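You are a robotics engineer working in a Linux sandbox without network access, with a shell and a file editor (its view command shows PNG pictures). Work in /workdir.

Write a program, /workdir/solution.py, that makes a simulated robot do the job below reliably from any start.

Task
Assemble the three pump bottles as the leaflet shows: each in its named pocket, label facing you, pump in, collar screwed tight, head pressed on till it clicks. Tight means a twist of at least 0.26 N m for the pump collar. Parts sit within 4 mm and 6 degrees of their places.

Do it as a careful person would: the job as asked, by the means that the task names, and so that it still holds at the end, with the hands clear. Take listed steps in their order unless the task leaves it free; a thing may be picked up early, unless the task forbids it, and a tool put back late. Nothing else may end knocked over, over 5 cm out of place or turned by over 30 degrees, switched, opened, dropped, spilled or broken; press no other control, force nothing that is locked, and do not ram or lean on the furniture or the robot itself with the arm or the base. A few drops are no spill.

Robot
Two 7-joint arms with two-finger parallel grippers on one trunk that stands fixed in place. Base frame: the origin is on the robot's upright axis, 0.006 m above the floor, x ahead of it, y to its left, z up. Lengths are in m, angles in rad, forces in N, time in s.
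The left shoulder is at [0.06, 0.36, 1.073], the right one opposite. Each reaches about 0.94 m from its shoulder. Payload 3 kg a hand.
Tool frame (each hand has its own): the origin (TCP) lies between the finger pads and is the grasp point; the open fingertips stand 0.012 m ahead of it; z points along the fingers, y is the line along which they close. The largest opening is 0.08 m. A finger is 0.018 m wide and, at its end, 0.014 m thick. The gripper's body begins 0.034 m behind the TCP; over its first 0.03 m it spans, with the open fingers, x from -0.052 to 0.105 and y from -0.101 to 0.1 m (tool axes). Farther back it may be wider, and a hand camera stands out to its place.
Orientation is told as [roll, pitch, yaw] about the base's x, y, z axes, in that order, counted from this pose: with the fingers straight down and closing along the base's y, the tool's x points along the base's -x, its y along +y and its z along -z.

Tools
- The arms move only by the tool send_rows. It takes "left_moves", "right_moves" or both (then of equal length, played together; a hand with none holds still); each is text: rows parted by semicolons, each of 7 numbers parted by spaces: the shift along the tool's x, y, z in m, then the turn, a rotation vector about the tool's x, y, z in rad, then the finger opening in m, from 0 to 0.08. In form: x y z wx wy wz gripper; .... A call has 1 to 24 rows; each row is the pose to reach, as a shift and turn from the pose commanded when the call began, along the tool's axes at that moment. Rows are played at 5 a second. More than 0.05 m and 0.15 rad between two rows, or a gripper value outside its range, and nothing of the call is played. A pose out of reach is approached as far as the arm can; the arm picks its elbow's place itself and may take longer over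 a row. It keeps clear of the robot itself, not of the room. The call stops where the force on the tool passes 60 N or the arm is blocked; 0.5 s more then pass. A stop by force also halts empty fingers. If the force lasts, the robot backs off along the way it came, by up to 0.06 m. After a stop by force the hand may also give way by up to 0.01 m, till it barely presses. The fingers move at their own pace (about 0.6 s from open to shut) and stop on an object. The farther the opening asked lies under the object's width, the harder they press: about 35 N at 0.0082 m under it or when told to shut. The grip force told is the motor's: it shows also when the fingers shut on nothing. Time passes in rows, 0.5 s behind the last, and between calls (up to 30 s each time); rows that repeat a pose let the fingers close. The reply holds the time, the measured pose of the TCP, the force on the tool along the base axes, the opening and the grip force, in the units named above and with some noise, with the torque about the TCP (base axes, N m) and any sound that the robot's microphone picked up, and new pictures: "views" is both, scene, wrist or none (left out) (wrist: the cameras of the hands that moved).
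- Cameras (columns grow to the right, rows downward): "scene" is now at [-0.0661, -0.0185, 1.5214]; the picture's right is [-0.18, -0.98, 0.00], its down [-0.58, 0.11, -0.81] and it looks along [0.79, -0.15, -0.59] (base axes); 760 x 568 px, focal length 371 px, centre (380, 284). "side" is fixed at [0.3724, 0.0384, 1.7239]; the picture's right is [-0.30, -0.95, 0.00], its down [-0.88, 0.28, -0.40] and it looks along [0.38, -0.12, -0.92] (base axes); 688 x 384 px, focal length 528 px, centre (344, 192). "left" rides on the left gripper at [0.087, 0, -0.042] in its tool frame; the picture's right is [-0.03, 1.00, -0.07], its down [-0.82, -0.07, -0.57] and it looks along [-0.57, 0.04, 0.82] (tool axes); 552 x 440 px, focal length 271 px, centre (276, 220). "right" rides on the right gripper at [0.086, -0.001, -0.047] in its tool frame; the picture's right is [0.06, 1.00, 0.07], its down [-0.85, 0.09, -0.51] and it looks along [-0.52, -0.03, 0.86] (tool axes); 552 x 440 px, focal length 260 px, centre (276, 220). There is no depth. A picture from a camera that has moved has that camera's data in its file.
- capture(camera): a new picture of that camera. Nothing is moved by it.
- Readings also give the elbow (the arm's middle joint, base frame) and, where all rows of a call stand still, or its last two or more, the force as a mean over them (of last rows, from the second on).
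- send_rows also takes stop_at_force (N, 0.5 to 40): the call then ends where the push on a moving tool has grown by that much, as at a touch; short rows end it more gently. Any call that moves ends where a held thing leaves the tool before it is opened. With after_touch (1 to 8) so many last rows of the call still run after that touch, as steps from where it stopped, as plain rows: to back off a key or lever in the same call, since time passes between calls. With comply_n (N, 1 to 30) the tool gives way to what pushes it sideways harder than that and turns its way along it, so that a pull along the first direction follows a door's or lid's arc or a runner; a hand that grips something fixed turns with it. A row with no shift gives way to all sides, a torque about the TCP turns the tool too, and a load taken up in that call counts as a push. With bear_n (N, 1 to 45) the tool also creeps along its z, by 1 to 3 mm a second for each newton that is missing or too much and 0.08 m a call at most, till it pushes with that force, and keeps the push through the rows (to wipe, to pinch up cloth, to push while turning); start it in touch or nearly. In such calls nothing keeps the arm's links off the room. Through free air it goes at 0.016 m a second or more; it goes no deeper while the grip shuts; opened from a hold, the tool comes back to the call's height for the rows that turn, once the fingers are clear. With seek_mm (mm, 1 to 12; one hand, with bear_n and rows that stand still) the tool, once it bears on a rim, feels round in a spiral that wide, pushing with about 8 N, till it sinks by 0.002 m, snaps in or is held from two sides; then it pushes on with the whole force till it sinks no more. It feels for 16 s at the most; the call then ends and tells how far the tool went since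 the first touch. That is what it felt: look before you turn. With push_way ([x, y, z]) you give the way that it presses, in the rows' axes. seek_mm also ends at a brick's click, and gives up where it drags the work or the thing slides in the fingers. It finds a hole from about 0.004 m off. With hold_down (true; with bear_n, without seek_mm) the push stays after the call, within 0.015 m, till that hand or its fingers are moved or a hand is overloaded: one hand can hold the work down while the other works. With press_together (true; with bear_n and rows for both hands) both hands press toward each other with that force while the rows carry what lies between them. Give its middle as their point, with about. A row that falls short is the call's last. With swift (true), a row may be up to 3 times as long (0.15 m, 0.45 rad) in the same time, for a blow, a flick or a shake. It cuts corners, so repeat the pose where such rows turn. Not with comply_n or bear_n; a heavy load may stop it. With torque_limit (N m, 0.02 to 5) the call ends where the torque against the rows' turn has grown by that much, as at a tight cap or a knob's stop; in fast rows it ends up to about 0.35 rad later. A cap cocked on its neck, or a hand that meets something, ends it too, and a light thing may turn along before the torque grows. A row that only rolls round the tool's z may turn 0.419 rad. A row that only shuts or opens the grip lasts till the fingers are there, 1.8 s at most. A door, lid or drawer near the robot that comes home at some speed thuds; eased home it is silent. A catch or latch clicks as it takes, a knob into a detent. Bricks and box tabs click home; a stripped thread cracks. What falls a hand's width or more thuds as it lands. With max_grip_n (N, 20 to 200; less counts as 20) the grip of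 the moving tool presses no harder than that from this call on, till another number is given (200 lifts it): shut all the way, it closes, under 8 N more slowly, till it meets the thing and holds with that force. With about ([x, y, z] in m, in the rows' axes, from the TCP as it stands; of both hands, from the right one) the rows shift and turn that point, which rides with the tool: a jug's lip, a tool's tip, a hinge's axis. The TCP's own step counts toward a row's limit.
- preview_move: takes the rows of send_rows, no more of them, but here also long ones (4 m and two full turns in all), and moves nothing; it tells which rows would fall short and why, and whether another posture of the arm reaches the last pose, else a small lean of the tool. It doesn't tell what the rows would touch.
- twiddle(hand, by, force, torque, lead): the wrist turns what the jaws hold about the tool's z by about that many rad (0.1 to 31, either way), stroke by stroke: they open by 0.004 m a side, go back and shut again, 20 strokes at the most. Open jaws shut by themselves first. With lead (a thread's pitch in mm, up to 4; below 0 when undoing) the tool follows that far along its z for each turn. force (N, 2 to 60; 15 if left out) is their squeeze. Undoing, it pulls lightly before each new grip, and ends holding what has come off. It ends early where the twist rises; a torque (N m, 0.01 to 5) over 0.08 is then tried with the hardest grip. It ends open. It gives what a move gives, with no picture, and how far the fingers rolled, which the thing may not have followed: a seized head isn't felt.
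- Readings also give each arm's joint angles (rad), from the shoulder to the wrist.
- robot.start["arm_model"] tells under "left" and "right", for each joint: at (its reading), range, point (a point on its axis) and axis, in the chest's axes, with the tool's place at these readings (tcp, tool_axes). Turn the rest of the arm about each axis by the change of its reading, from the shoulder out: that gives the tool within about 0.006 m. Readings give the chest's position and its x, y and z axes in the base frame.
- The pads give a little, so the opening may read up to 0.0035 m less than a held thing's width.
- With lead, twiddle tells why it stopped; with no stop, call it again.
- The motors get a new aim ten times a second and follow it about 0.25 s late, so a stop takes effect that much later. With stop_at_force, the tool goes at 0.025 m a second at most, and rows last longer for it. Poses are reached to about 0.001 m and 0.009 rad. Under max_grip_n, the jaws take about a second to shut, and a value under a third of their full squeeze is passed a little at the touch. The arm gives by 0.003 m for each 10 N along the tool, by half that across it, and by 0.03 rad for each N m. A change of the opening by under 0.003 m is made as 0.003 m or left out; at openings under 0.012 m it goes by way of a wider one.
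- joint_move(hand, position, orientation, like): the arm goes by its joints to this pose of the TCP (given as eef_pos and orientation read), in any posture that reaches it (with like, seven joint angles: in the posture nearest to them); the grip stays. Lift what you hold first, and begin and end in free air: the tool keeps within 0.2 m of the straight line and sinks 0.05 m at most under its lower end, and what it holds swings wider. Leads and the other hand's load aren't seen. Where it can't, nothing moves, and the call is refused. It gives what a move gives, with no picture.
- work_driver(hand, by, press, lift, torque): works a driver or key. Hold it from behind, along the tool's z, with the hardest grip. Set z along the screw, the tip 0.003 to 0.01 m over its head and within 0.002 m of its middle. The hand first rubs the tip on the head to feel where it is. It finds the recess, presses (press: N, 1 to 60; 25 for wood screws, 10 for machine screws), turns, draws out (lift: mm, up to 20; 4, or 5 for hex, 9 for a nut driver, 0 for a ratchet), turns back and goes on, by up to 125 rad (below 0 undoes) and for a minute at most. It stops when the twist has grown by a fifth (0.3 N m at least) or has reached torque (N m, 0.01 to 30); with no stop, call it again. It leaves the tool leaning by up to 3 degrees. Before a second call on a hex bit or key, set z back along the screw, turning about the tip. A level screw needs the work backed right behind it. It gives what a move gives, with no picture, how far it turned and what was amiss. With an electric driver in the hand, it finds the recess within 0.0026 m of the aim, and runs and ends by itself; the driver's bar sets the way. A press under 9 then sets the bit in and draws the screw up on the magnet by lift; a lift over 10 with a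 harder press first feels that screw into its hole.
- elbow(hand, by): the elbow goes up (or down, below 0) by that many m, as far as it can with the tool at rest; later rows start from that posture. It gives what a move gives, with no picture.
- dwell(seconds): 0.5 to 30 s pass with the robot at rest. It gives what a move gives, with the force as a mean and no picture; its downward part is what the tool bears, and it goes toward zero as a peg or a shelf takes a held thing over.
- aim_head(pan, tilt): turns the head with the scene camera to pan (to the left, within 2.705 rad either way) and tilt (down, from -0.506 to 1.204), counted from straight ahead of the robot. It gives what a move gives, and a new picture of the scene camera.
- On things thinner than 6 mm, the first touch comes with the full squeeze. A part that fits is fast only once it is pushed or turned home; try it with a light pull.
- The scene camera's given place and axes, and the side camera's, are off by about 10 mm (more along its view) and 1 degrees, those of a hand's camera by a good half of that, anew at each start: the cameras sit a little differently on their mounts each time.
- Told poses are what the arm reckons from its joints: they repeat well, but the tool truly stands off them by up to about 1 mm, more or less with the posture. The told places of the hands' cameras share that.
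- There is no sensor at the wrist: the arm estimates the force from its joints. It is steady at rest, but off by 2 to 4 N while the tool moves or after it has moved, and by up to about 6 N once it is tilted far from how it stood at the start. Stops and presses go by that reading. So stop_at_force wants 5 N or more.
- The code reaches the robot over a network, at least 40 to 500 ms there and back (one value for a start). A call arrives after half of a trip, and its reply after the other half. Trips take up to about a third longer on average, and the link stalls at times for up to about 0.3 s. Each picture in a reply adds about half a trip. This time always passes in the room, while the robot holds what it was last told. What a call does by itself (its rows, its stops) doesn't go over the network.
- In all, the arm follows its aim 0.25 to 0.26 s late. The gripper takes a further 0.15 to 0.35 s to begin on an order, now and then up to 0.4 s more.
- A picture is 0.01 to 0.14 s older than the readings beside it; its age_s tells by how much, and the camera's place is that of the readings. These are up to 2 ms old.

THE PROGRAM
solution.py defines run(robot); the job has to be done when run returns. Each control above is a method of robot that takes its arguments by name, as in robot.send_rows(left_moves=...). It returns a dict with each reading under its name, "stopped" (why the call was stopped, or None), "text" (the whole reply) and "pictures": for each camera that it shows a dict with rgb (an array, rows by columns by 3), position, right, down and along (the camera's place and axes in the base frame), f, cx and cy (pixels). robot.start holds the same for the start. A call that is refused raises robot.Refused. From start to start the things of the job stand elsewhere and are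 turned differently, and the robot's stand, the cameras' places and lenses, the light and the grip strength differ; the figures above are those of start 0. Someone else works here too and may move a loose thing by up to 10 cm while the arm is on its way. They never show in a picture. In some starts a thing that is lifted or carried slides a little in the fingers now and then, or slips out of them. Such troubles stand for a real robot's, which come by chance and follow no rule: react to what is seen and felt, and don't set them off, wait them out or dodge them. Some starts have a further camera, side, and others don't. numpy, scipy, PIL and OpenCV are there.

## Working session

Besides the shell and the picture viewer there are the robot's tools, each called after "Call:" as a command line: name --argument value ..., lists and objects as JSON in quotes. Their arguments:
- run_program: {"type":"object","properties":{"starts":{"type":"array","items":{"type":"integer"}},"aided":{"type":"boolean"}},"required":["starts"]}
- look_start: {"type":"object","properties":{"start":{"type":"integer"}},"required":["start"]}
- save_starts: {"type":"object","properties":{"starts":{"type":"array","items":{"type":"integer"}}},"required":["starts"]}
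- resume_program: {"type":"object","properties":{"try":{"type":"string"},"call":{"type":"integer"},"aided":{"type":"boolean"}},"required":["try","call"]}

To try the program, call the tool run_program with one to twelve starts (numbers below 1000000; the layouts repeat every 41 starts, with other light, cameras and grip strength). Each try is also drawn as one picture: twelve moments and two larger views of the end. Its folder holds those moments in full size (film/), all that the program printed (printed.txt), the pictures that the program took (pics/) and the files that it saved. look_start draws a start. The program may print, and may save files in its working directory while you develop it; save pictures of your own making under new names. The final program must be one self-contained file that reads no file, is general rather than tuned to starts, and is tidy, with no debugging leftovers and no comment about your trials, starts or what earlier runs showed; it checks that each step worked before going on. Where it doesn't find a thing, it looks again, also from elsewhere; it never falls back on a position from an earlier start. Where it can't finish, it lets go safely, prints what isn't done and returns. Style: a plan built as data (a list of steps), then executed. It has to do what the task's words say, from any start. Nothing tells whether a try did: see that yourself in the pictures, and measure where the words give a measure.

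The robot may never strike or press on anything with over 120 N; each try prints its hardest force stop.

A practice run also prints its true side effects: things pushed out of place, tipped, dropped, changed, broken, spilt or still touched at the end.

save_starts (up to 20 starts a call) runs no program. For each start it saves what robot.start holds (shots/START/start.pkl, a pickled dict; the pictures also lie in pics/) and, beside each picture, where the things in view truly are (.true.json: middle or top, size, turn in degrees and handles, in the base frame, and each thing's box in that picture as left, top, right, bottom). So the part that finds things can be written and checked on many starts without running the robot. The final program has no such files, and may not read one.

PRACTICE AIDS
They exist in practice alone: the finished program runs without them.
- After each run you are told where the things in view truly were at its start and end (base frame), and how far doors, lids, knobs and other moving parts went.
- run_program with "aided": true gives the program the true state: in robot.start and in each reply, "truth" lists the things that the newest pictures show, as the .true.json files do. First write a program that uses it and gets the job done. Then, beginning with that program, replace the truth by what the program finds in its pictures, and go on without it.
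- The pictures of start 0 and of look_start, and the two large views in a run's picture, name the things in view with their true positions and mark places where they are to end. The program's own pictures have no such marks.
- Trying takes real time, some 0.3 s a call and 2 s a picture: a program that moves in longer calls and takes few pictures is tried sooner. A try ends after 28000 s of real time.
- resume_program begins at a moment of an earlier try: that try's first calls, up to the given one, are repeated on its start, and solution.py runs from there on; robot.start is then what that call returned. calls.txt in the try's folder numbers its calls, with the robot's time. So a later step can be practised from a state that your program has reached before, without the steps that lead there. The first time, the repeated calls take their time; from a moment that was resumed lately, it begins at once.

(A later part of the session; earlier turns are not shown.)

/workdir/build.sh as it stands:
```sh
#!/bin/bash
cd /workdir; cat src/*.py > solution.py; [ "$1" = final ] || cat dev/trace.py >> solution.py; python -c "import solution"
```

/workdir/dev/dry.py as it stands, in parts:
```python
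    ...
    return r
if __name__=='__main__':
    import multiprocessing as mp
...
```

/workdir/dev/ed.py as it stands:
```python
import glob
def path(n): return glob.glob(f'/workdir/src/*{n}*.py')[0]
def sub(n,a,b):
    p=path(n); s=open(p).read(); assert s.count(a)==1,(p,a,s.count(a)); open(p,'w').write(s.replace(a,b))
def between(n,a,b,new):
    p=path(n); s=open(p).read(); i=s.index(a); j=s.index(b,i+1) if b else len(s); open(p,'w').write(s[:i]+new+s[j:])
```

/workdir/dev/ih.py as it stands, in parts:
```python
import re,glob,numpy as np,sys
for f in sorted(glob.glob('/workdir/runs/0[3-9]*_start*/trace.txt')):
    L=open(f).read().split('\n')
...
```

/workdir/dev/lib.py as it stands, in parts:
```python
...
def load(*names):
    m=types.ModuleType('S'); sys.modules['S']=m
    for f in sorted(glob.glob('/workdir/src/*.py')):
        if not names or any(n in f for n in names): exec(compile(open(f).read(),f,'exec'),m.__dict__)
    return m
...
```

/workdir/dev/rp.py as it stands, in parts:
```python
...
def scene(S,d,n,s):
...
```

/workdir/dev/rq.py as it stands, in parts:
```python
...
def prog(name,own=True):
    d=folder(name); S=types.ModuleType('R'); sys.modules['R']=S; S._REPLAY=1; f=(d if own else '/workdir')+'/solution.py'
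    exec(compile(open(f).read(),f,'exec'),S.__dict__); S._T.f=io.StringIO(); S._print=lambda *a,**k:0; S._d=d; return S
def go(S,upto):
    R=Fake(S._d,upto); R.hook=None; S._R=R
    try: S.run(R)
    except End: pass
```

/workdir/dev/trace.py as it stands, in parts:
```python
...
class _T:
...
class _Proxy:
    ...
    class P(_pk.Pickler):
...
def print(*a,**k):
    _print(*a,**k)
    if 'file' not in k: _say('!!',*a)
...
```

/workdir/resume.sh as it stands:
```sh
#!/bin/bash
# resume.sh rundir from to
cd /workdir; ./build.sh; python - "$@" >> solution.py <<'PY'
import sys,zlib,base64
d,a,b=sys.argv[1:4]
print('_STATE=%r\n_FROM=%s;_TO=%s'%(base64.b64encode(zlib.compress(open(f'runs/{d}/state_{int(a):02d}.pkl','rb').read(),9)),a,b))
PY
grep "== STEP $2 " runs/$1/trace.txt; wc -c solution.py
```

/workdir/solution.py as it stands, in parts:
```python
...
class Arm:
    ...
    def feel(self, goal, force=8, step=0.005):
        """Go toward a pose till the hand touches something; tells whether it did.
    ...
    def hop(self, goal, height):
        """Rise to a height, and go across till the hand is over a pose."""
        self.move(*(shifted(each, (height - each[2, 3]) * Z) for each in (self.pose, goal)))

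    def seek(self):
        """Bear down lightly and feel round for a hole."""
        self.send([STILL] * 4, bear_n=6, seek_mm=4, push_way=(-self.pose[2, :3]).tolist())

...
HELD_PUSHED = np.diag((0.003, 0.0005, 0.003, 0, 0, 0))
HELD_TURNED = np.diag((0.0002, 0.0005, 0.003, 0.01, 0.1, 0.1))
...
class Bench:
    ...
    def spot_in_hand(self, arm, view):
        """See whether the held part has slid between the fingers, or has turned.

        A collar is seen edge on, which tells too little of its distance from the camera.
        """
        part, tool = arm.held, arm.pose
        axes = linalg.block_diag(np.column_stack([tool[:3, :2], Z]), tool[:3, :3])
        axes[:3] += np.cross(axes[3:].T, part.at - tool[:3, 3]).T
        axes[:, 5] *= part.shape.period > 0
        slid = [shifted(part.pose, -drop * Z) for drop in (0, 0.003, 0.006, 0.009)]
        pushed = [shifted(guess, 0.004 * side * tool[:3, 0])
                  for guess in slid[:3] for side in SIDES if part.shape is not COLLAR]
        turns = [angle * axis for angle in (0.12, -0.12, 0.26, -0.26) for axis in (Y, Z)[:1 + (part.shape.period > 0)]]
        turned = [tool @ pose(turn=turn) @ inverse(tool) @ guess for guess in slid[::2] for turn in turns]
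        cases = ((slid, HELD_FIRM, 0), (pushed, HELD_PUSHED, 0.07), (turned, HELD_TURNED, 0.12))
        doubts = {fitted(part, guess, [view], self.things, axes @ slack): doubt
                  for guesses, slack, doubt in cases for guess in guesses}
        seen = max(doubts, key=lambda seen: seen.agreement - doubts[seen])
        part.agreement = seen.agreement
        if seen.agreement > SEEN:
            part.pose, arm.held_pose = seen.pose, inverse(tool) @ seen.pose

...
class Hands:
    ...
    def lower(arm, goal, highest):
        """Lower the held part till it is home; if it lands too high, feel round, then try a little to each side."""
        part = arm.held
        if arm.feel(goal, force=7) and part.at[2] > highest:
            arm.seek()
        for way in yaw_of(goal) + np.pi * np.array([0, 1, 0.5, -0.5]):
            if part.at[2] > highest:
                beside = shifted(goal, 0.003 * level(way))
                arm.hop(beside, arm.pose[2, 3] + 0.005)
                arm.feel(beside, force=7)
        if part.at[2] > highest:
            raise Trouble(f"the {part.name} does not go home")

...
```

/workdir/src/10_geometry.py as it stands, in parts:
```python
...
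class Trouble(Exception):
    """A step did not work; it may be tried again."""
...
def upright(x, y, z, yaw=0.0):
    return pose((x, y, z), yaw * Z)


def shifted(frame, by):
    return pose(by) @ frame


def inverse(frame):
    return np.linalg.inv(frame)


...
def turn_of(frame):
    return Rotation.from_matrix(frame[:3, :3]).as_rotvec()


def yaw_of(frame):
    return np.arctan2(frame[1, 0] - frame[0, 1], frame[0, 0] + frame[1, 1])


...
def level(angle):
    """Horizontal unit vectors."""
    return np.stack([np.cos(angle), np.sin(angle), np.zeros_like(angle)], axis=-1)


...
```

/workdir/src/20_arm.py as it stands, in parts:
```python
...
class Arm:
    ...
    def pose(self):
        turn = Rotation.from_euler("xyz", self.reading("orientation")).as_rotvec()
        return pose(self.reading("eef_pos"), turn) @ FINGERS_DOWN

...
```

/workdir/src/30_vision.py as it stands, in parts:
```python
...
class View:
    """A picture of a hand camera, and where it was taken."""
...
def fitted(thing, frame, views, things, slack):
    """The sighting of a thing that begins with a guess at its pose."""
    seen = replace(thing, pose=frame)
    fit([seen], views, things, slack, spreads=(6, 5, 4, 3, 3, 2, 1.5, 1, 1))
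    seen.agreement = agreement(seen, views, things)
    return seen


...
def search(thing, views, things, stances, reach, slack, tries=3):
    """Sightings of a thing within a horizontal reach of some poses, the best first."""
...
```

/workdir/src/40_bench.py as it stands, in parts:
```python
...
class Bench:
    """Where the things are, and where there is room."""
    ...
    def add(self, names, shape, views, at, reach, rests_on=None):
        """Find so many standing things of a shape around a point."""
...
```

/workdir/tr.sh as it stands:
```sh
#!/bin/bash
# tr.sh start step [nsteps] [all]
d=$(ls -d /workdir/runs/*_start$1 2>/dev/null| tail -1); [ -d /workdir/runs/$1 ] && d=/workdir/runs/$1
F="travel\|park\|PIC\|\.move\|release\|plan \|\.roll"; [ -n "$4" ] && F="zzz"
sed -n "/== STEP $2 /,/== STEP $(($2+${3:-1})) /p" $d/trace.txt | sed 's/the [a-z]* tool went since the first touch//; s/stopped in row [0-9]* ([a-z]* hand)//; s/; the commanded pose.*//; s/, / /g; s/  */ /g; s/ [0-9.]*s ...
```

View /workdir/view/a.png

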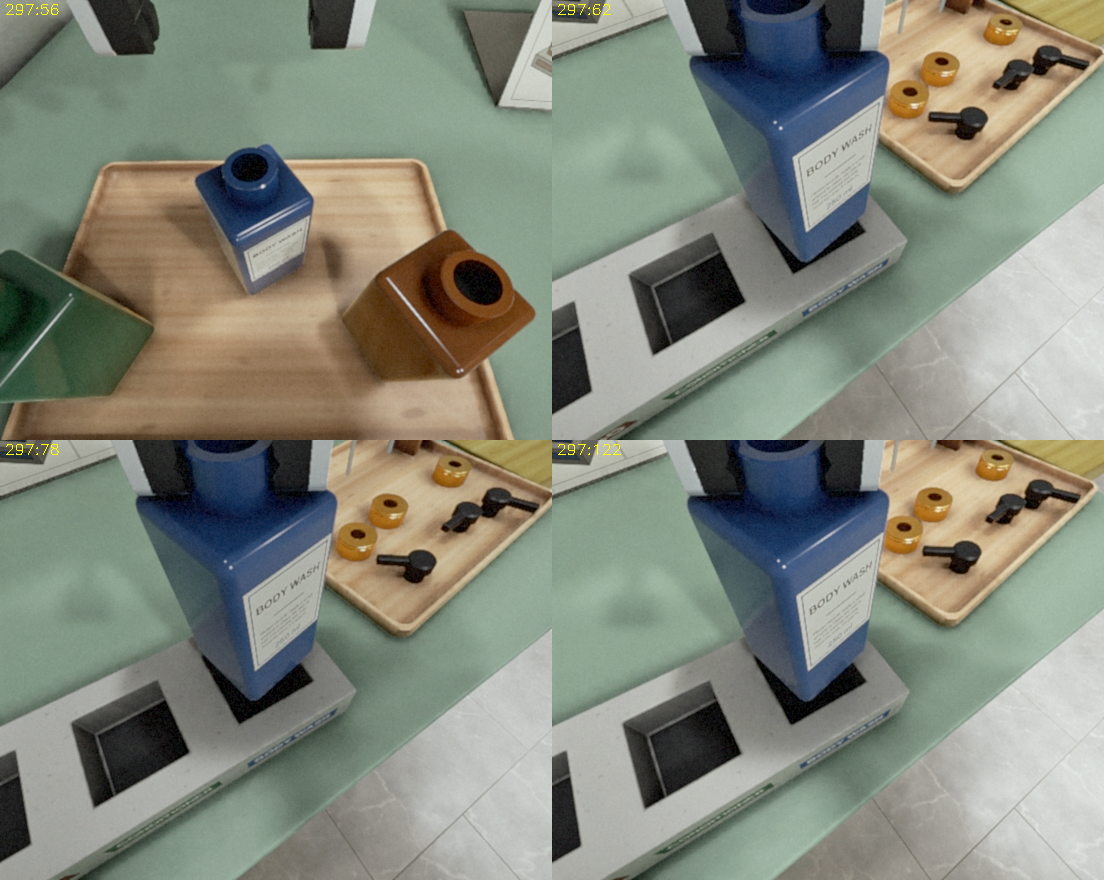

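```bash
cd /workdir && cat src/30_vision.py; cat dev/rq.py
```

```text
# ---------------------------------------------------------------- pictures

TABLE_GREEN = np.float32([108, 126, 100])


def ramp(values, none, full):
    return np.clip((values - none) / (full - none), 0, 1)


def tints(colours):
    """How much redder and how much bluer than green the colours are, and how light."""
    red, green, blue = np.moveaxis(np.log((np.maximum(colours, 0) + 8) / 108), -1, 0)
    return red - green, blue - green, np.maximum(np.maximum(red, green), blue)


def paints_of(colours):
    """How much the colours look like each of the paints; a difference of 1 is a clear one."""
    red, blue, light = tints(colours)
    lit, brown = ramp(light, -1.0, -0.25), ramp(red + 0.25 * blue, 0.25, 0.5)
    likeness = {"plain": 0 * lit, "black": -light / 0.7, "brown": brown,
                "pale": lit * ramp(red, -0.15, -0.03) * ramp(np.hypot(red, blue), 0.55, 0.25),
                "wood": lit * ramp(red, 0.0, 0.12) * ramp(red - blue, 0.25, 0.5),
                "brass": (1 - brown) * ramp(red, -0.15, 0.0) * ramp(blue, -0.35, -1.0),
                "green": ramp(red, -0.2, -0.42) * ramp(blue, 0.0, -0.15),
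                "blue": ramp(red, 0.05, -0.2) * ramp(blue, 0.0, 0.3)}
    return np.stack([likeness[paint] for paint in PAINTS], axis=-1)


def table_colour(image):
    """The colour of the table, which is the greenest large thing in an overview."""
    red, _, light = tints(image)
    lit = light > np.percentile(light, 30)
    return np.median(image[lit & (red < np.percentile(red[lit], 20))], axis=0)


def edge_directions(image):
    """At each pixel, the direction across the edge as a doubled angle; its length tells how clear it is."""
    across, down = (cv2.Sobel(np.sqrt(image + 10), -1, *order) for order in ((1, 0), (0, 1)))
    cosine, sine, energy = (cv2.GaussianBlur(product.sum(axis=2), (0, 0), 0.8)
                            for product in (across ** 2 - down ** 2, 2 * across * down, across ** 2 + down ** 2))
    return (cosine + 1j * sine) / (energy + np.percentile(energy, 40) + 1e-3)


class View:
    """A picture of a hand camera, and where it was taken."""

    def __init__(self, arm, picture):
        self.arm = arm
        self.tool = camera_pose(picture) @ inverse(arm.told_mount)
        self.focal, self.middle = picture["f"], np.array([picture["cx"], picture["cy"]]) - 0.5
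        self.image = cv2.GaussianBlur(np.float32(picture["rgb"]), (0, 0), 0.7)
        if arm.balance is None:
            arm.balance = TABLE_GREEN / table_colour(self.image)
        self.image *= arm.balance
        self.clear = np.pad(np.ones(self.image.shape[:2], np.uint8)[3:-3, 3:-3], 3)
        for prism in fingers_at(round(arm.width, 3)):
            pixels = self.project(carry(self.tool, prism.centre + 1.12 * (prism.edges["point"] - prism.centre)))
            cv2.fillConvexPoly(self.clear, cv2.convexHull(np.int32(pixels)), 0)
        self.paints = np.where(self.clear[..., None], paints_of(self.image), np.nan).astype(np.float32)
        self.directions = edge_directions(self.image)

    @property
    def camera(self):
        return self.tool @ self.arm.mount

    @property
    def eye(self):
        return self.camera[:3, 3]

    def project(self, points):
        local = carry(inverse(self.camera), points)
        return self.focal * local[..., :2] / np.maximum(local[..., 2:], 1e-3) + self.middle

    def cells(self, pixels):
        """Row and column of pixels; those outside the picture fall on its masked border."""
        return tuple(np.clip(pixels[..., 1 - axis] + 0.5, 0, size - 1).astype(int)
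                     for axis, size in enumerate(self.clear.shape))

    def colours(self, points):
        return self.image[self.cells(self.project(points))]

    def sees(self, points, things):
        seen, eye = self.clear[self.cells(self.project(points))] > 0, self.eye
        for thing in things:
            if seen.any():
                seen[seen] = ~thing.hides(eye, points[seen])
        return seen

    def edges(self, thing, things):
        """The part of a thing's outline that is in view."""
        edges = thing.outline(self.eye)
        return edges[self.sees(edges["point"], [other for other in things if other.name != thing.name])]

    def across(self, points, directions):
        """Pixels of points on edges, and the picture's directions across the edges."""
        pixels = self.project(points)
        return pixels, unit(self.project(points + 1e-4 * directions) - pixels)[..., ::-1] * (1, -1)

    def nearest_steps(self, pixels, normals, spread):
        """How far along each normal the likeliest step of colour lies, and how clear it is."""
        offsets = np.arange(-np.ceil(2.5 * spread) - 1.5, np.ceil(2.5 * spread) + 1.6, 0.5)
        profiles = cv2.remap(self.image, np.float32(pixels[:, None] + offsets[:, None] * normals[:, None]), None,
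                             cv2.INTER_CUBIC, borderMode=cv2.BORDER_REPLICATE)
        slopes = norm(profiles[:, 2:] - profiles[:, :-2]) / np.sqrt(4 * profiles.mean(axis=(1, 2)) + 40)[:, None]
        before, peak, after = slopes[:, :-2], slopes[:, 1:-1], slopes[:, 2:]
        places = offsets[2:-2] + 0.25 * (after - before) / np.maximum(2 * peak - before - after, 1e-6)
        merit = np.where((peak >= before) & (peak > after), peak * np.exp(-0.5 * (offsets[2:-2] / spread) ** 2), 0)
        best = np.arange(len(pixels)), merit.argmax(axis=1)
        return np.where(merit[best] > 0, places[best], 0), merit[best] ** 2 / (merit[best] ** 2 + 1)

    def contrasts(self, edges, shifts=np.zeros(3), narrow=1.0):
        """For shifted edges, how much more of their paint lies just inside them than just outside."""
        outward = narrow * edges["margin"][:, None] * unit(np.cross(edges["direction"], self.eye - edges["point"]))
        inner, outer = (self.paints[(*self.cells(self.project(edges["point"] + side * outward + shifts[..., None, :])),
                                     edges["paint"])] for side in SIDES)
        return np.clip(np.nan_to_num(inner - outer), -1, 1)


def fit(moving, views, things, slack, shared=(0, 0), mounts=(0, 0), spreads=(4, 3, 2, 1.5, 1, 1), guides=None):
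    """Move things till their outlines lie on the pictures' edges, or on those of their guides.

    The columns of slack are the shifts and turns by which each may be off; shared tells the same for
    their common height and scale, and mounts for the cameras' shift and turn on the hands.
    """
    arms = list(dict.fromkeys(view.arm for view in views))
    slacks = linalg.block_diag(*shared, *[slack] * len(moving), *np.tile(np.repeat(mounts, 3), len(arms)))
    gone = np.linalg.pinv(slacks) @ np.concatenate([np.zeros(2 + 6 * len(moving)), *(arm.mount_error for arm in arms)])
    outlines, first_cameras = {}, {view: view.camera for view in views}
    for count, spread in enumerate(spreads):
        matrix, pull = np.eye(len(slacks)), -gone
        for thing, view in guides or itertools.product(moving, views):
            if count % 3 == 0:
                edges = view.edges(thing, things)
                outlines[thing, view] = thing.to_own(edges["point"]), edges["direction"]
            own_points, directions = outlines[thing, view]
            if len(own_points) < 6:
                continue
            points, camera = thing.to_base(own_points), view.camera
            pixels, normals = view.across(points, directions)
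            if guides:
                aims = carry(camera @ inverse(first_cameras[view]), guides[thing, view].to_base(own_points))
                misses, weights = dot(view.project(aims) - pixels, normals), 1
            else:
                misses, weights = view.nearest_steps(pixels, normals, spread)
            local, levers = carry(inverse(camera), points), points - thing.at
            seen_rate = np.column_stack([view.focal * normals, dot(view.middle - pixels, normals)]) / local[:, 2:]
            rate = seen_rate @ camera[:3, :3].T
            first, mount = 2 + 6 * moving.index(thing), 2 + 6 * (len(moving) + arms.index(view.arm))
            columns = np.r_[0:2, first:first + 6, mount:mount + 6]
            rates = np.column_stack([rate[:, 2], dot(rate, levers), rate, np.cross(levers, rate),
                                     -seen_rate, -np.cross(local, seen_rate)]) @ slacks[np.ix_(columns, columns)]
            weights = weights / (0.25 * spread ** 2 + misses ** 2)
            matrix[np.ix_(columns, columns)] += (rates.T * weights) @ rates
            pull[columns] += (rates.T * weights) @ misses
        step = np.linalg.solve(matrix, pull)
        gone, change = gone + step, slacks @ step
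        twists = change[2:].reshape(-1, 6)
        for thing, twist in zip(moving, twists):
            thing.pose = pose(thing.at + twist[:3] + change[0] * Z, twist[3:]) @ shifted(thing.pose, -thing.at)
            thing.scale *= 1 + change[1]
        for arm, twist in zip(arms, twists[len(moving):]):
            arm.mount_error = arm.mount_error + twist


def agreement(thing, views, things, by_paint=0.25):
    """How well the pictures show a thing at its pose, from 0 to 1, by its edges and by its paints."""
    matches, contrasts = [], []
    for view in views:
        edges = view.edges(thing, things)
        pixels, normals = view.across(edges["point"], edges["direction"])
        matches.extend((view.directions[view.cells(pixels)] * (normals @ (1, -1j)) ** 2).real)
        contrasts.extend(view.contrasts(edges[edges["paint"] > 0], narrow=0.6))
    match, contrast = (max(sum(values), 0) / (len(values) + 5) for values in (matches, contrasts))
    return match ** (1 - by_paint) * contrast ** by_paint


def fitted(thing, frame, views, things, slack):
    """The sighting of a thing that begins with a guess at its pose."""
    seen = replace(thing, pose=frame)
    fit([seen], views, things, slack, spreads=(6, 5, 4, 3, 3, 2, 1.5, 1, 1))
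    seen.agreement = agreement(seen, views, things)
    return seen


def best_first(sightings):
    return sorted(sightings, key=lambda seen: -seen.agreement)


def search(thing, views, things, stances, reach, slack, tries=3):
    """Sightings of a thing within a horizontal reach of some poses, the best first."""
    count = int(np.ceil(reach / thing.shape.grain))
    steps = thing.shape.grain * np.arange(-count, count + 1)
    shifts = steps[:, None, None] * X + steps[:, None] * Y
    strips = np.array_split(np.arange(len(steps)), int(np.ceil(reach / 0.08)))
    scores = np.zeros((len(stances), len(steps), len(steps)))
    for (index, stance), view, rows, columns in itertools.product(enumerate(stances), views, strips, strips):
        tile = np.ix_(rows, columns)
        middle = shifts[tile].mean(axis=(0, 1))
        edges = replace(thing, pose=shifted(stance, middle)).outline(view.eye)
        edges = edges[edges["paint"] > 0]
        edges = edges[np.linspace(0, len(edges) - 1, 40).astype(int)]
        scores[index][tile] += view.contrasts(edges, shifts[tile] - middle).mean(axis=-1)
    best = scores.max(axis=0)
    peaks = np.argwhere((best == ndimage.maximum_filter(best, 5)) & (best > 0.25 * best.max()))
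    sightings = []
    for peak in sorted(peaks, key=lambda peak: -best[tuple(peak)])[:tries]:
        around = norm(shifts - shifts[tuple(peak)]) < 2 * thing.shape.grain
        nearby = scores[:, around]
        guesses = [shifted(stances[index], shifts[around][nearby[index].argmax()])
                   for index in np.argsort(-nearby.max(axis=1))[:6]]
        sightings.append(best_first(fitted(thing, guess, views, things, slack) for guess in guesses)[0])
    return best_first(sightings)
"""load a run's own program for a replay with hooks"""
import sys,types,io,numpy as np
from rp import Fake,End,folder
def prog(name,own=True):
    d=folder(name); S=types.ModuleType('R'); sys.modules['R']=S; S._REPLAY=1; f=(d if own else '/workdir')+'/solution.py'
    exec(compile(open(f).read(),f,'exec'),S.__dict__); S._T.f=io.StringIO(); S._print=lambda *a,**k:0; S._d=d; return S
def go(S,upto):
    R=Fake(S._d,upto); R.hook=None; S._R=R
    try: S.run(R)
    except End: pass
```

```bash
cd /workdir/dev && cat > ihset.py <<'E'
import sys,glob,pickle,re,os
from rq import *
from multiprocessing import Pool
def one(d):
    name=os.path.basename(d); fn=d+'/ih.pkl'
    if os.path.exists(fn): return
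    S=prog(name); out={}; last={}
    upto=int(re.search(r'== STEP 5 .* after call (\d+)',open(d+'/trace.txt').read())[1])
    init=S.View.__init__
    def vi(v,arm,p): init(v,arm,p); last[0]=p
    S.View.__init__=vi
    f=S.Bench.spot_in_hand
    def g(B,arm,v):
        p=last[0]
        out[S._R.n]=dict(things=[(t.name,t.pose.copy(),t.scale,t.rests_on and t.rests_on.name,t.lost) for t in B.things],table=B.table,side=arm.side,pic={a:b for a,b in p.items() if a!='rgb'},width=arm.width,told=arm.told_mount,err=arm.mount_error,balance=arm.balance,held=arm.held.name,truth=S._T.truth,tool=arm.pose,room=None,backdrop=B.backdrop,grip=id(arm.transfer))
        last.setdefault('keep',[]).append(arm.transfer)
        f(B,arm,v)
    S.Bench.spot_in_hand=g
    try: go(S,upto)
    except Exception as e: print(name,repr(e))
    pickle.dump(out,open(fn,'wb'))
if __name__=='__main__':
    with Pool(2) as P: P.map(one,sorted(glob.glob('/workdir/runs/05[015]_start*'))[::-1],1)
E
OMP_NUM_THREADS=1 OPENBLAS_NUM_THREADS=1 timeout 570 python ihset.py; ls /workdir/runs/*/ih.pkl | wc -l
```

```text
32
```

```bash
cd /workdir/dev && cat > ihev.py <<'E'
import glob,pickle,re,os,numpy as np
from lib import load
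from rp import scene
from scipy import linalg
S=load(); X,Y,Z=S.X,S.Y,S.Z
for fn in sorted(glob.glob('/workdir/runs/*/ih.pkl')):
    d=os.path.dirname(fn); T=open(d+'/trace.txt').read(); seen_grips=set()
    for n,s in pickle.load(open(fn,'rb')).items():
        if s['grip'] in seen_grips: continue
        seen_grips.add(s['grip'])
        B,v=scene(S,d,n,s); part=v.arm.held; tool=s['tool']
        axes = linalg.block_diag(np.column_stack([tool[:3, :2], Z]), tool[:3, :3])
        axes[:3] += np.cross(axes[3:].T, part.at - tool[:3, 3]).T
        slid=[S.shifted(part.pose,-dr*Z) for dr in (0,.003,.006,.009)]
        def best(G,sl): return max((S.fitted(part,g,[v],B.things,axes@sl) for g in G),key=lambda x:x.agreement)
        def fmt(x):
            e=S.inverse(tool)@x.pose@S.inverse(part.pose)@tool; t=np.degrees(S.turn_of(e)); return '%.2f x%+.0f z%+.0f p%+.0f y%+.0f'%(x.agreement,e[0,3]*1e3,e[2,3]*1e3,t[1],t[2])
        a=best(slid,S.HELD_FIRM)
        p=best([S.shifted(g,.004*sd*tool[:3,0]) for g in slid[:3] for sd in (1,-1)],S.HELD_PUSHED)
        G=[tool@S.pose(turn=an*Z)@S.inverse(tool)@g for g in slid[::2] for an in (0,.12,-.12,.26,-.26)]
        t=best(G,S.HELD_TURNED)
        y=best(G,np.diag((0,.0005,.003,0,0,.1)))
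        rest=T.split(f'\n{n} PIC')[1].split('let_go')[0]
        print(d[-3:],n,s['held'][:2],fmt(a)[:12],'|',fmt(p)[:12],'|',fmt(t),'|',fmt(y),'seek'*('seek' in rest),'FAIL'*('!!' in rest))
E
OMP_NUM_THREADS=1 python ihev.py > /tmp/ihev.txt; wc -l /tmp/ihev.txt; python - <<'E'
import re,numpy as np
for l in open('/tmp/ihev.txt'):
    P=l.split('|'); a=float(P[0].split()[3]); p=float(P[1].split()[0]); t=float(P[2].split()[0]); y=float(P[3].split()[0]); yaw=int(re.search(r'y([+-]\d+)',P[3])[1])
    if abs(yaw)>=3 or max(p,t,y)-a>0.05 or 'seek' in l: print(l.strip())
E
```

```text
98 /tmp/ihev.txt
245 60 bl 0.77 x+0 z-2 | 0.78 x+1 z-2 | 0.78 x+0 z-2 p+1 y-1 | 0.78 x-0 z-2 p+0 y-2 seek
245 91 gr 0.77 x-0 z-2 | 0.77 x+1 z-2 | 0.77 x+0 z-2 p+0 y+1 | 0.75 x-0 z-2 p+0 y+3
258 85 bl 0.66 x-0 z+0 | 0.69 x+1 z-0 | 0.68 x+0 z+0 p+1 y-1 | 0.66 x-0 z+0 p+0 y-3
269 64 bl 0.72 x-0 z+0 | 0.72 x+1 z-0 | 0.73 x+0 z+0 p+0 y-0 | 0.72 x-0 z+0 p+0 y+1 seek
269 123 br 0.71 x+0 z-0 | 0.72 x-1 z-0 | 0.72 x+0 z-0 p-0 y-2 | 0.72 x+0 z-0 p+0 y-1 seek
270 63 bl 0.76 x+0 z-0 | 0.76 x-1 z+0 | 0.77 x+0 z-0 p-0 y+2 | 0.77 x+0 z-0 p-0 y+4 seek
271 60 bl 0.72 x-0 z+0 | 0.74 x+1 z-1 | 0.76 x+0 z-0 p+0 y+4 | 0.75 x+0 z-0 p-0 y+5 seek
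272 108 gr 0.70 x+0 z+1 | 0.56 x-4 z+3 | 0.72 x-0 z+1 p-0 y+4 | 0.72 x-0 z+1 p+0 y+3 seek
273 119 br 0.45 x+0 z+1 | 0.53 x-2 z+2 | 0.64 x+0 z+1 p+0 y+5 | 0.62 x-0 z+1 p+0 y+5
274 88 br 0.69 x-0 z+0 | 0.72 x+2 z-1 | 0.71 x-0 z+0 p+1 y+1 | 0.71 x+0 z+0 p+0 y-8
276 99 br 0.79 x-0 z+0 | 0.81 x+1 z-0 | 0.79 x+0 z+0 p+0 y+1 | 0.80 x-0 z+0 p+0 y+3
278 130 gr 0.63 x+0 z-0 | 0.65 x+2 z-1 | 0.72 x+0 z+0 p+1 y-4 | 0.69 x-0 z-0 p-0 y-5 seek
281 78 gr 0.75 x+0 z-0 | 0.74 x+1 z-1 | 0.75 x+0 z-0 p+1 y-1 | 0.76 x-0 z-0 p+0 y-1 seek
282 69 bl 0.78 x+0 z-0 | 0.78 x+1 z-1 | 0.78 x+0 z-0 p+0 y-0 | 0.77 x+0 z-0 p+0 y-3 seek
283 99 br 0.60 x-0 z-0 | 0.58 x-4 z+2 | 0.73 x+0 z-0 p+0 y+8 | 0.71 x-0 z-0 p-0 y+8
284 57 bl 0.70 x-0 z-0 | 0.68 x-1 z-0 | 0.70 x+0 z-0 p-1 y-2 | 0.68 x-0 z-0 p+0 y-1 seek
284 76 gr 0.71 x-0 z-1 | 0.71 x+0 z-1 | 0.72 x+0 z-1 p-0 y+0 | 0.73 x-0 z-1 p+0 y-3
284 92 br 0.68 x+0 z-1 | 0.70 x+1 z-1 | 0.70 x+0 z-1 p+0 y+1 | 0.69 x+0 z-1 p+0 y+3
285 55 bl 0.65 x-0 z+0 | 0.64 x+1 z-0 | 0.65 x+0 z+0 p-1 y-5 | 0.67 x-0 z+0 p+0 y-3
285 71 gr 0.66 x+0 z+0 | 0.67 x+1 z-0 | 0.67 x+0 z+0 p-0 y-2 | 0.67 x+0 z+0 p-0 y-2 seek
285 87 br 0.72 x-0 z+0 | 0.73 x+2 z-0 | 0.73 x+0 z+0 p+0 y+3 | 0.72 x-0 z+0 p-0 y+3 seek
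278 57 bl 0.64 x-0 z+0 | 0.63 x+1 z-0 | 0.65 x+0 z+0 p+1 y+2 | 0.65 x-0 z+0 p-0 y+1 seek
278 88 gr 0.68 x-0 z+1 | 0.68 x-1 z+2 | 0.52 x-0 z-0 p+1 y-4 | 0.73 x+0 z+1 p-0 y-3
287 63 bl 0.64 x+0 z-0 | 0.65 x+3 z-1 | 0.66 x+0 z-0 p+1 y-2 | 0.67 x+0 z-0 p-0 y-4 seek
287 82 gr 0.70 x+0 z-1 | 0.73 x+1 z-1 | 0.71 x+0 z-1 p+1 y+3 | 0.72 x+0 z-1 p+0 y+2 seek
287 100 br 0.74 x+0 z-1 | 0.75 x+1 z-1 | 0.73 x+0 z-1 p-0 y-1 | 0.75 x+0 z-1 p-0 y+7 seek
289 94 br 0.73 x-0 z-0 | 0.73 x+1 z-1 | 0.74 x+0 z-0 p+1 y+1 | 0.74 x-0 z-0 p-0 y+3
290 96 br 0.75 x+0 z-1 | 0.75 x+0 z-1 | 0.75 x+0 z-1 p-0 y+2 | 0.75 x+0 z-1 p+0 y-1 seek
291 97 br 0.71 x-0 z-1 | 0.72 x+2 z-1 | 0.72 x+0 z-1 p+1 y-2 | 0.71 x-0 z-0 p-0 y-4
292 88 br 0.72 x-0 z-0 | 0.73 x+1 z-1 | 0.73 x+0 z-0 p+0 y+3 | 0.72 x+0 z-0 p+0 y+4 seek
293 70 bl 0.80 x+0 z-1 | 0.80 x+0 z-1 | 0.81 x+0 z-1 p+0 y+2 | 0.80 x+0 z-1 p-0 y+1 seek
293 112 gr 0.71 x-0 z-0 | 0.71 x+1 z-1 | 0.72 x+0 z-1 p+0 y-1 | 0.73 x-0 z-0 p-0 y-3
293 128 br 0.76 x+0 z-1 | 0.76 x+0 z-1 | 0.76 x+0 z-1 p-0 y-0 | 0.76 x+0 z-1 p-0 y-1 seek
295 85 gr 0.64 x-0 z-0 | 0.65 x+1 z-1 | 0.65 x+0 z-1 p+0 y+3 | 0.65 x-0 z-0 p-0 y+3 seek
296 65 bl 0.76 x+0 z-0 | 0.75 x+0 z-0 | 0.76 x+0 z-0 p+0 y-1 | 0.76 x+0 z-0 p+0 y-0 seek
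297 62 bl 0.42 x+0 z+0 | 0.53 x+4 z-2 | 0.58 x+0 z+0 p+1 y-11 | 0.58 x+0 z+0 p+0 y-11 seek FAIL
```

```bash
cd /workdir/dev && python - <<'E'
from ed import *
between('60','''        """Lower the held part till it is home; if it lands''','''        if part.at[2] > highest:
            raise Trouble(f"the {part.name} does not go home")''','''        """Lower the held part till it is home; if it lands too high, feel round, then try it turned or shifted."""
        part, at = arm.held, goal[:3, 3]
        if arm.feel(goal, force=7) and part.at[2] > highest:
            arm.seek()
        turned = [upright(*at, turn) @ shifted(goal, -at) for turn in (0.14, -0.14, 0.28, -0.28)]
        beside = [shifted(goal, 0.003 * level(yaw_of(goal) + np.pi * way)) for way in (0, 1, 0.5, -0.5)]
        for other in turned if part.shape.period else beside:
            if part.at[2] > highest:
                arm.hop(other, arm.pose[2, 3] + 0.005)
                arm.feel(other, force=7)
''')
sub('40','(pushed, HELD_PUSHED, 0.07)','(pushed, HELD_PUSHED, 0.11)')
sub('40','(turned, HELD_TURNED, 0.12)','(turned, HELD_TURNED, 0.11)')
E
cd ..; grep -n -A3 "^def upright" src/10_geometry.py; python dev/lint.py; ./resume.sh 055_start297 2 5; cat >> solution.py <<'E'
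def _EXTRA(job):
    f=Bench.spot_in_hand; done=[]; errs={'green bottle':0.27,'brown bottle':-0.2}
    def g(s,arm,v):
        p=arm.held
        if p.name not in errs: return f(s,arm,v)
        if p not in done:
            f(s,arm,v); done.append(p); p.pose=p.pose@pose(turn=errs[p.name]*Z); arm.held_pose=inverse(arm.pose)@p.pose
    Bench.spot_in_hand=g
E
```

```text
42:def upright(x, y, z, yaw=0.0):
43-    return pose((x, y, z), yaw * Z)
44-
45-
lines 1958 long []
unused ['run']
[1358]
== STEP 2 stand the right bottle in its pocket after call 54
== STEP 2 stand the right bottle in its pocket after call 205
127838 solution.py
```

Call:
resume_program --try "055_start297" --call 54 --aided true

```text
start 297: the program ran to its end; ended at 264 s after 61 calls; force stops 0; side effects: none; picture: runs/056_start297/film.png
truly, at the start (base frame, m): stone bottle holder middle [0.665, 0.071, 0.76], turned -88.0 degrees; brown shampoo bottle middle [0.725, 0.337, 0.802], turned 135.0 degrees; pump with dip tube middle [0.81, -0.182, 0.821], turned 155.0 degrees; green conditioner bottle middle [0.67, 0.518, 0.802], turned -103.0 degrees; pump with dip tube middle [0.821, -0.251, 0.821], turned -150.0 degrees; blue body wash bottle middle [0.757, 0.434, 0.802], turned -44.0 degrees; pump with dip tube middle [0.833, -0.319, 0.821], turned 88.0 degrees; pump collar middle [0.733, -0.19, 0.756], turned 31.0 degrees; pump head middle [0.687, -0.2, 0.758], turned 142.0 degrees; pump collar middle [0.751, -0.243, 0.756], turned -25.0 degrees; pump head middle [0.701, -0.28, 0.758], turned -172.0 degrees; pump collar middle [0.765, -0.346, 0.756], turned 0.0 degrees; pump head middle [0.693, -0.338, 0.758], turned -63.0 degrees; bottle tray middle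 [0.738, 0.431, 0.751], turned -76.0 degrees; pump tray middle [0.762, -0.261, 0.799], turned -80.0 degrees
truly, at the end (base frame, m): stone bottle holder middle [0.662, 0.031, 0.76], turned -90.0 degrees; brown shampoo bottle middle [0.725, 0.337, 0.802], turned 135.0 degrees; pump with dip tube middle [0.811, -0.184, 0.821], turned 139.0 degrees; green conditioner bottle middle [0.67, 0.518, 0.802], turned -103.0 degrees; pump with dip tube middle [0.802, -0.253, 0.821], turned -175.0 degrees; blue body wash bottle middle [0.757, 0.434, 0.802], turned -44.0 degrees; pump with dip tube middle [0.795, -0.323, 0.821], turned 71.0 degrees; pump collar middle [0.734, -0.168, 0.756], turned 13.0 degrees; pump head middle [0.685, -0.163, 0.758], turned 128.0 degrees; pump collar middle [0.737, -0.227, 0.756], turned -39.0 degrees; pump head middle [0.675, -0.246, 0.758], turned 177.0 degrees; pump collar middle [0.739, -0.337, 0.756], turned -7.0 degrees; pump head middle [0.659, -0.308, 0.756], turned -74.0 degrees; pump tray middle [0.743, -0.247, 0.799], turned -96.0 degrees; pump bottle leaflet middle [1.101, 0.045, 0.876], turned -83.0 degrees
Trying to stand the right bottle in its pocket: the label does not face the front.
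Trying to stand the right bottle in its pocket: the blue bottle is not to be found.
Trying to stand the right bottle in its pocket: the fingers did not close on the blue bottle.
Trying to stand the right bottle in its pocket: the fingers met something on their way to the blue bottle.
Trying to stand the right bottle in its pocket: the fingers did not close on the blue bottle.
clock 263.8 calls 61 cpu 27
```

```bash
cd /workdir && ./tr.sh 297 2 3 | cut -c1-150
```

```text
== STEP 2 stand the right bottle in its pocket after call 0
2 spot holder True 0.50 moved [11.5 -6. 0. ] 5.5 err [-0.9 -0.5 -0.2] yaw -0 tilt 0/0
 label blue bottle [-0. 0. 0. 0.]
 label blue bottle [-0.5 0. 0. 0. ]
 label blue bottle [-0.5 -0.6 0. 0. ]
 label blue bottle [-0.5 -0.6 0. 0. ]
 label blue bottle [-0.5 -0.2 -0.5 0. ]
!! Trying to stand the right bottle in its pocket: the label does not face the front.
17 152.2 r back_off.feel [0.7305 -0.1229 1.0164] [0.0 -0.166 2.353] F [1.1 -1.0 -0.3] M -0.02 w 0.0799 0
21 spot blue bottle False 0.00 moved [0. 0. 0.] 0.0 err [ -96. -481.4 4.1] yaw 44 tilt 0/0
25 spot blue bottle False 0.18 moved [0. 0. 0.] 0.0 err [ -96. -481.4 4.1] yaw 44 tilt 0/0
25 spot blue bottle False 0.33 moved [0. 0. 0.] 0.0 err [ -96. -481.4 4.1] yaw 44 tilt 0/0
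!! Trying to stand the right bottle in its pocket: the blue bottle is not to be found.
26 184.4 l back_off.feel [0.6096 -0.0002 1.0918] [0.0 0.064 -0.599] F [-2.1 -1.2 -2.5] M -0.07 w 0.0799 0
32 spot holder True 0.47 moved [0.1 0. 0. ] -0.0 err [-0.8 -0.5 -0.2] yaw -0 tilt 0/0
 axis blue bottle 0.00 [ 0. -0. -2.4] -3.4 err [ -95.9 -481.4 1.7] yaw -50 tilt 0/0
36 spot blue bottle False 0.47 moved [0. 0. 0.] 0.0 err [ -95.9 -481.3 4.1] yaw -46 tilt 0/0
36 spot blue bottle True 0.47 moved [ 145.5 -134.3 0. ] 10.6 err [ 49.6 -615.6 4.1] yaw -36 tilt 0/0
 label blue bottle [-0.6 0. 0. 0. ]
 label blue bottle [-0.6 0. 0. 0. ]
 label blue bottle [-0.6 0. 0. 0. ]
 label blue bottle [-0.6 0. 0. 0. ]
42 spot blue bottle True 0.50 moved [ 2.9 -1.6 0. ] -9.4 err [ 52.5 -617.2 4.1] yaw 45 tilt 0/0
44 227.0 r take.reach.feel [0.81 -0.1824 0.861] [0.002 -0.002 1.592] F [1.0 -1.3 0.3] M 0.12 w 0.0449 0
45 228.8 r bring.take.grip [0.8099 -0.183 0.8612] [-0.004 -0.002 1.593] F [0.3 -1.5 -0.1] M 0.14 w 0.0367 52
!! Trying to stand the right bottle in its pocket: the fingers did not close on the blue bottle.
47 233.7 r back_off.feel [0.8098 -0.1833 0.9318] [-0.005 -0.002 1.593] F [0.8 -1.0 -0.2] M -0.04 w 0.0627 0
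49 spot blue bottle True 0.45 moved [ 0.4 -1.7 0. ] 7.9 err [ 52.9 -618.9 4.1] yaw 53 tilt 0/0
51 240.2 r take.reach.feel [0.8096 -0.1842 0.8667] [-0.002 0.005 1.99] F [1.4 -0.4 0.3] M 0.18 w 0.0456 0 TOUCH
52 241.6 r take.reach.feel [0.8099 -0.1849 0.8666] [0.003 -0.007 1.989] F [1.1 -0.4 0.6] M 0.08 w 0.0456 0 TOUCH
!! Trying to stand the right bottle in its pocket: the fingers met something on their way to the blue bottle.
53 245.3 r back_off.feel [0.8099 -0.1841 0.936] [0.003 -0.007 1.991] F [0.5 -0.2 0.2] M 0.01 w 0.0456 0
56 spot blue bottle True 0.54 moved [0.2 2.3 0. ] -14.8 err [ 53.1 -616.6 4.1] yaw 38 tilt 0/0
58 256.9 r take.reach.feel [0.8101 -0.1826 0.8603] [0.0 -0.002 -1.667] F [0.4 -1.3 0.1] M 0.03 w 0.0456 0
59 258.6 r bring.take.grip [0.8102 -0.1828 0.8606] [0.005 -0.002 -1.667] F [0.8 -0.6 0.3] M -0.03 w 0.0367 52
!! Trying to stand the right bottle in its pocket: the fingers did not close on the blue bottle.
61 263.8 r back_off.feel [0.8101 -0.1828 0.9307] [0.005 -0.002 -1.667] F [0.2 -1.7 -1.0] M 0.01 w 0.0627 0
!! clock 263.8 calls 61 cpu 27
```

```bash
cd /workdir && tail -8 solution.py > dev/x_turn.py; ./resume.sh 055_start297 1 5; cat dev/x_turn.py >> solution.py; tail -9 solution.py | cut -c1-60
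```

```text
== STEP 1 set the holder with its name plates to the front after call 40
127226 solution.py
_FROM=1;_TO=5
def _EXTRA(job):
    f=Bench.spot_in_hand; done=[]; errs={'green bottle':0.27
    def g(s,arm,v):
        p=arm.held
        if p.name not in errs: return f(s,arm,v)
        if p not in done:
            f(s,arm,v); done.append(p); p.pose=p.pose@pose(t
    Bench.spot_in_hand=g
```

Call:
resume_program --try "055_start297" --call 40 --aided true

```text
start 297: the program ran to its end; ended at 357 s after 116 calls; force stops 0; side effects: pump bottle conditioner is still touched; picture: runs/057_start297/film.png
truly, at the start (base frame, m): stone bottle holder middle [0.665, 0.071, 0.76], turned -88.0 degrees; brown shampoo bottle middle [0.725, 0.337, 0.802], turned 135.0 degrees; pump with dip tube middle [0.81, -0.182, 0.821], turned 155.0 degrees; green conditioner bottle middle [0.67, 0.518, 0.802], turned -103.0 degrees; pump with dip tube middle [0.821, -0.251, 0.821], turned -150.0 degrees; blue body wash bottle middle [0.757, 0.434, 0.802], turned -44.0 degrees; pump with dip tube middle [0.833, -0.319, 0.821], turned 88.0 degrees; pump collar middle [0.733, -0.19, 0.756], turned 31.0 degrees; pump head middle [0.687, -0.2, 0.758], turned 142.0 degrees; pump collar middle [0.751, -0.243, 0.756], turned -25.0 degrees; pump head middle [0.701, -0.28, 0.758], turned -172.0 degrees; pump collar middle [0.765, -0.346, 0.756], turned 0.0 degrees; pump head middle [0.693, -0.338, 0.758], turned -63.0 degrees; bottle tray middle [0.738, 0.431, 0.751], turned -76.0 degrees; pump tray middle [0.762, -0.261, 0.799], turned -80.0 degrees
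truly, at the end (base frame, m): stone bottle holder middle [0.647, 0.027, 0.76], turned -90.0 degrees; brown shampoo bottle middle [0.725, 0.337, 0.802], turned 135.0 degrees; pump with dip tube middle [0.81, -0.182, 0.821], turned 155.0 degrees; green conditioner bottle middle [0.647, 0.036, 0.901], turned -121.0 degrees; pump with dip tube middle [0.821, -0.251, 0.821], turned -150.0 degrees; blue body wash bottle middle [0.647, -0.051, 0.806], turned -89.0 degrees; pump with dip tube middle [0.833, -0.319, 0.821], turned 88.0 degrees; pump collar middle [0.733, -0.19, 0.756], turned 31.0 degrees; pump head middle [0.687, -0.2, 0.758], turned 142.0 degrees; pump collar middle [0.751, -0.243, 0.756], turned -25.0 degrees; pump head middle [0.701, -0.28, 0.758], turned -172.0 degrees; pump collar middle [0.765, -0.346, 0.756], turned 0.0 degrees; pump head middle [0.693, -0.338, 0.758], turned -63.0 degrees; pump tray middle [0.762, -0.261, 0.799], turned -80.0 degrees
Trying to stand the middle bottle in its pocket: the green bottle does not go home.
Trying to stand the middle bottle in its pocket: the green bottle does not go home.
Trying to stand the middle bottle in its pocket: the green bottle does not go home.
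Trying to stand the middle bottle in its pocket: the green bottle does not go home.
Trying to stand the middle bottle in its pocket: the green bottle does not go home.
clock 357.3 calls 116 cpu 14
```

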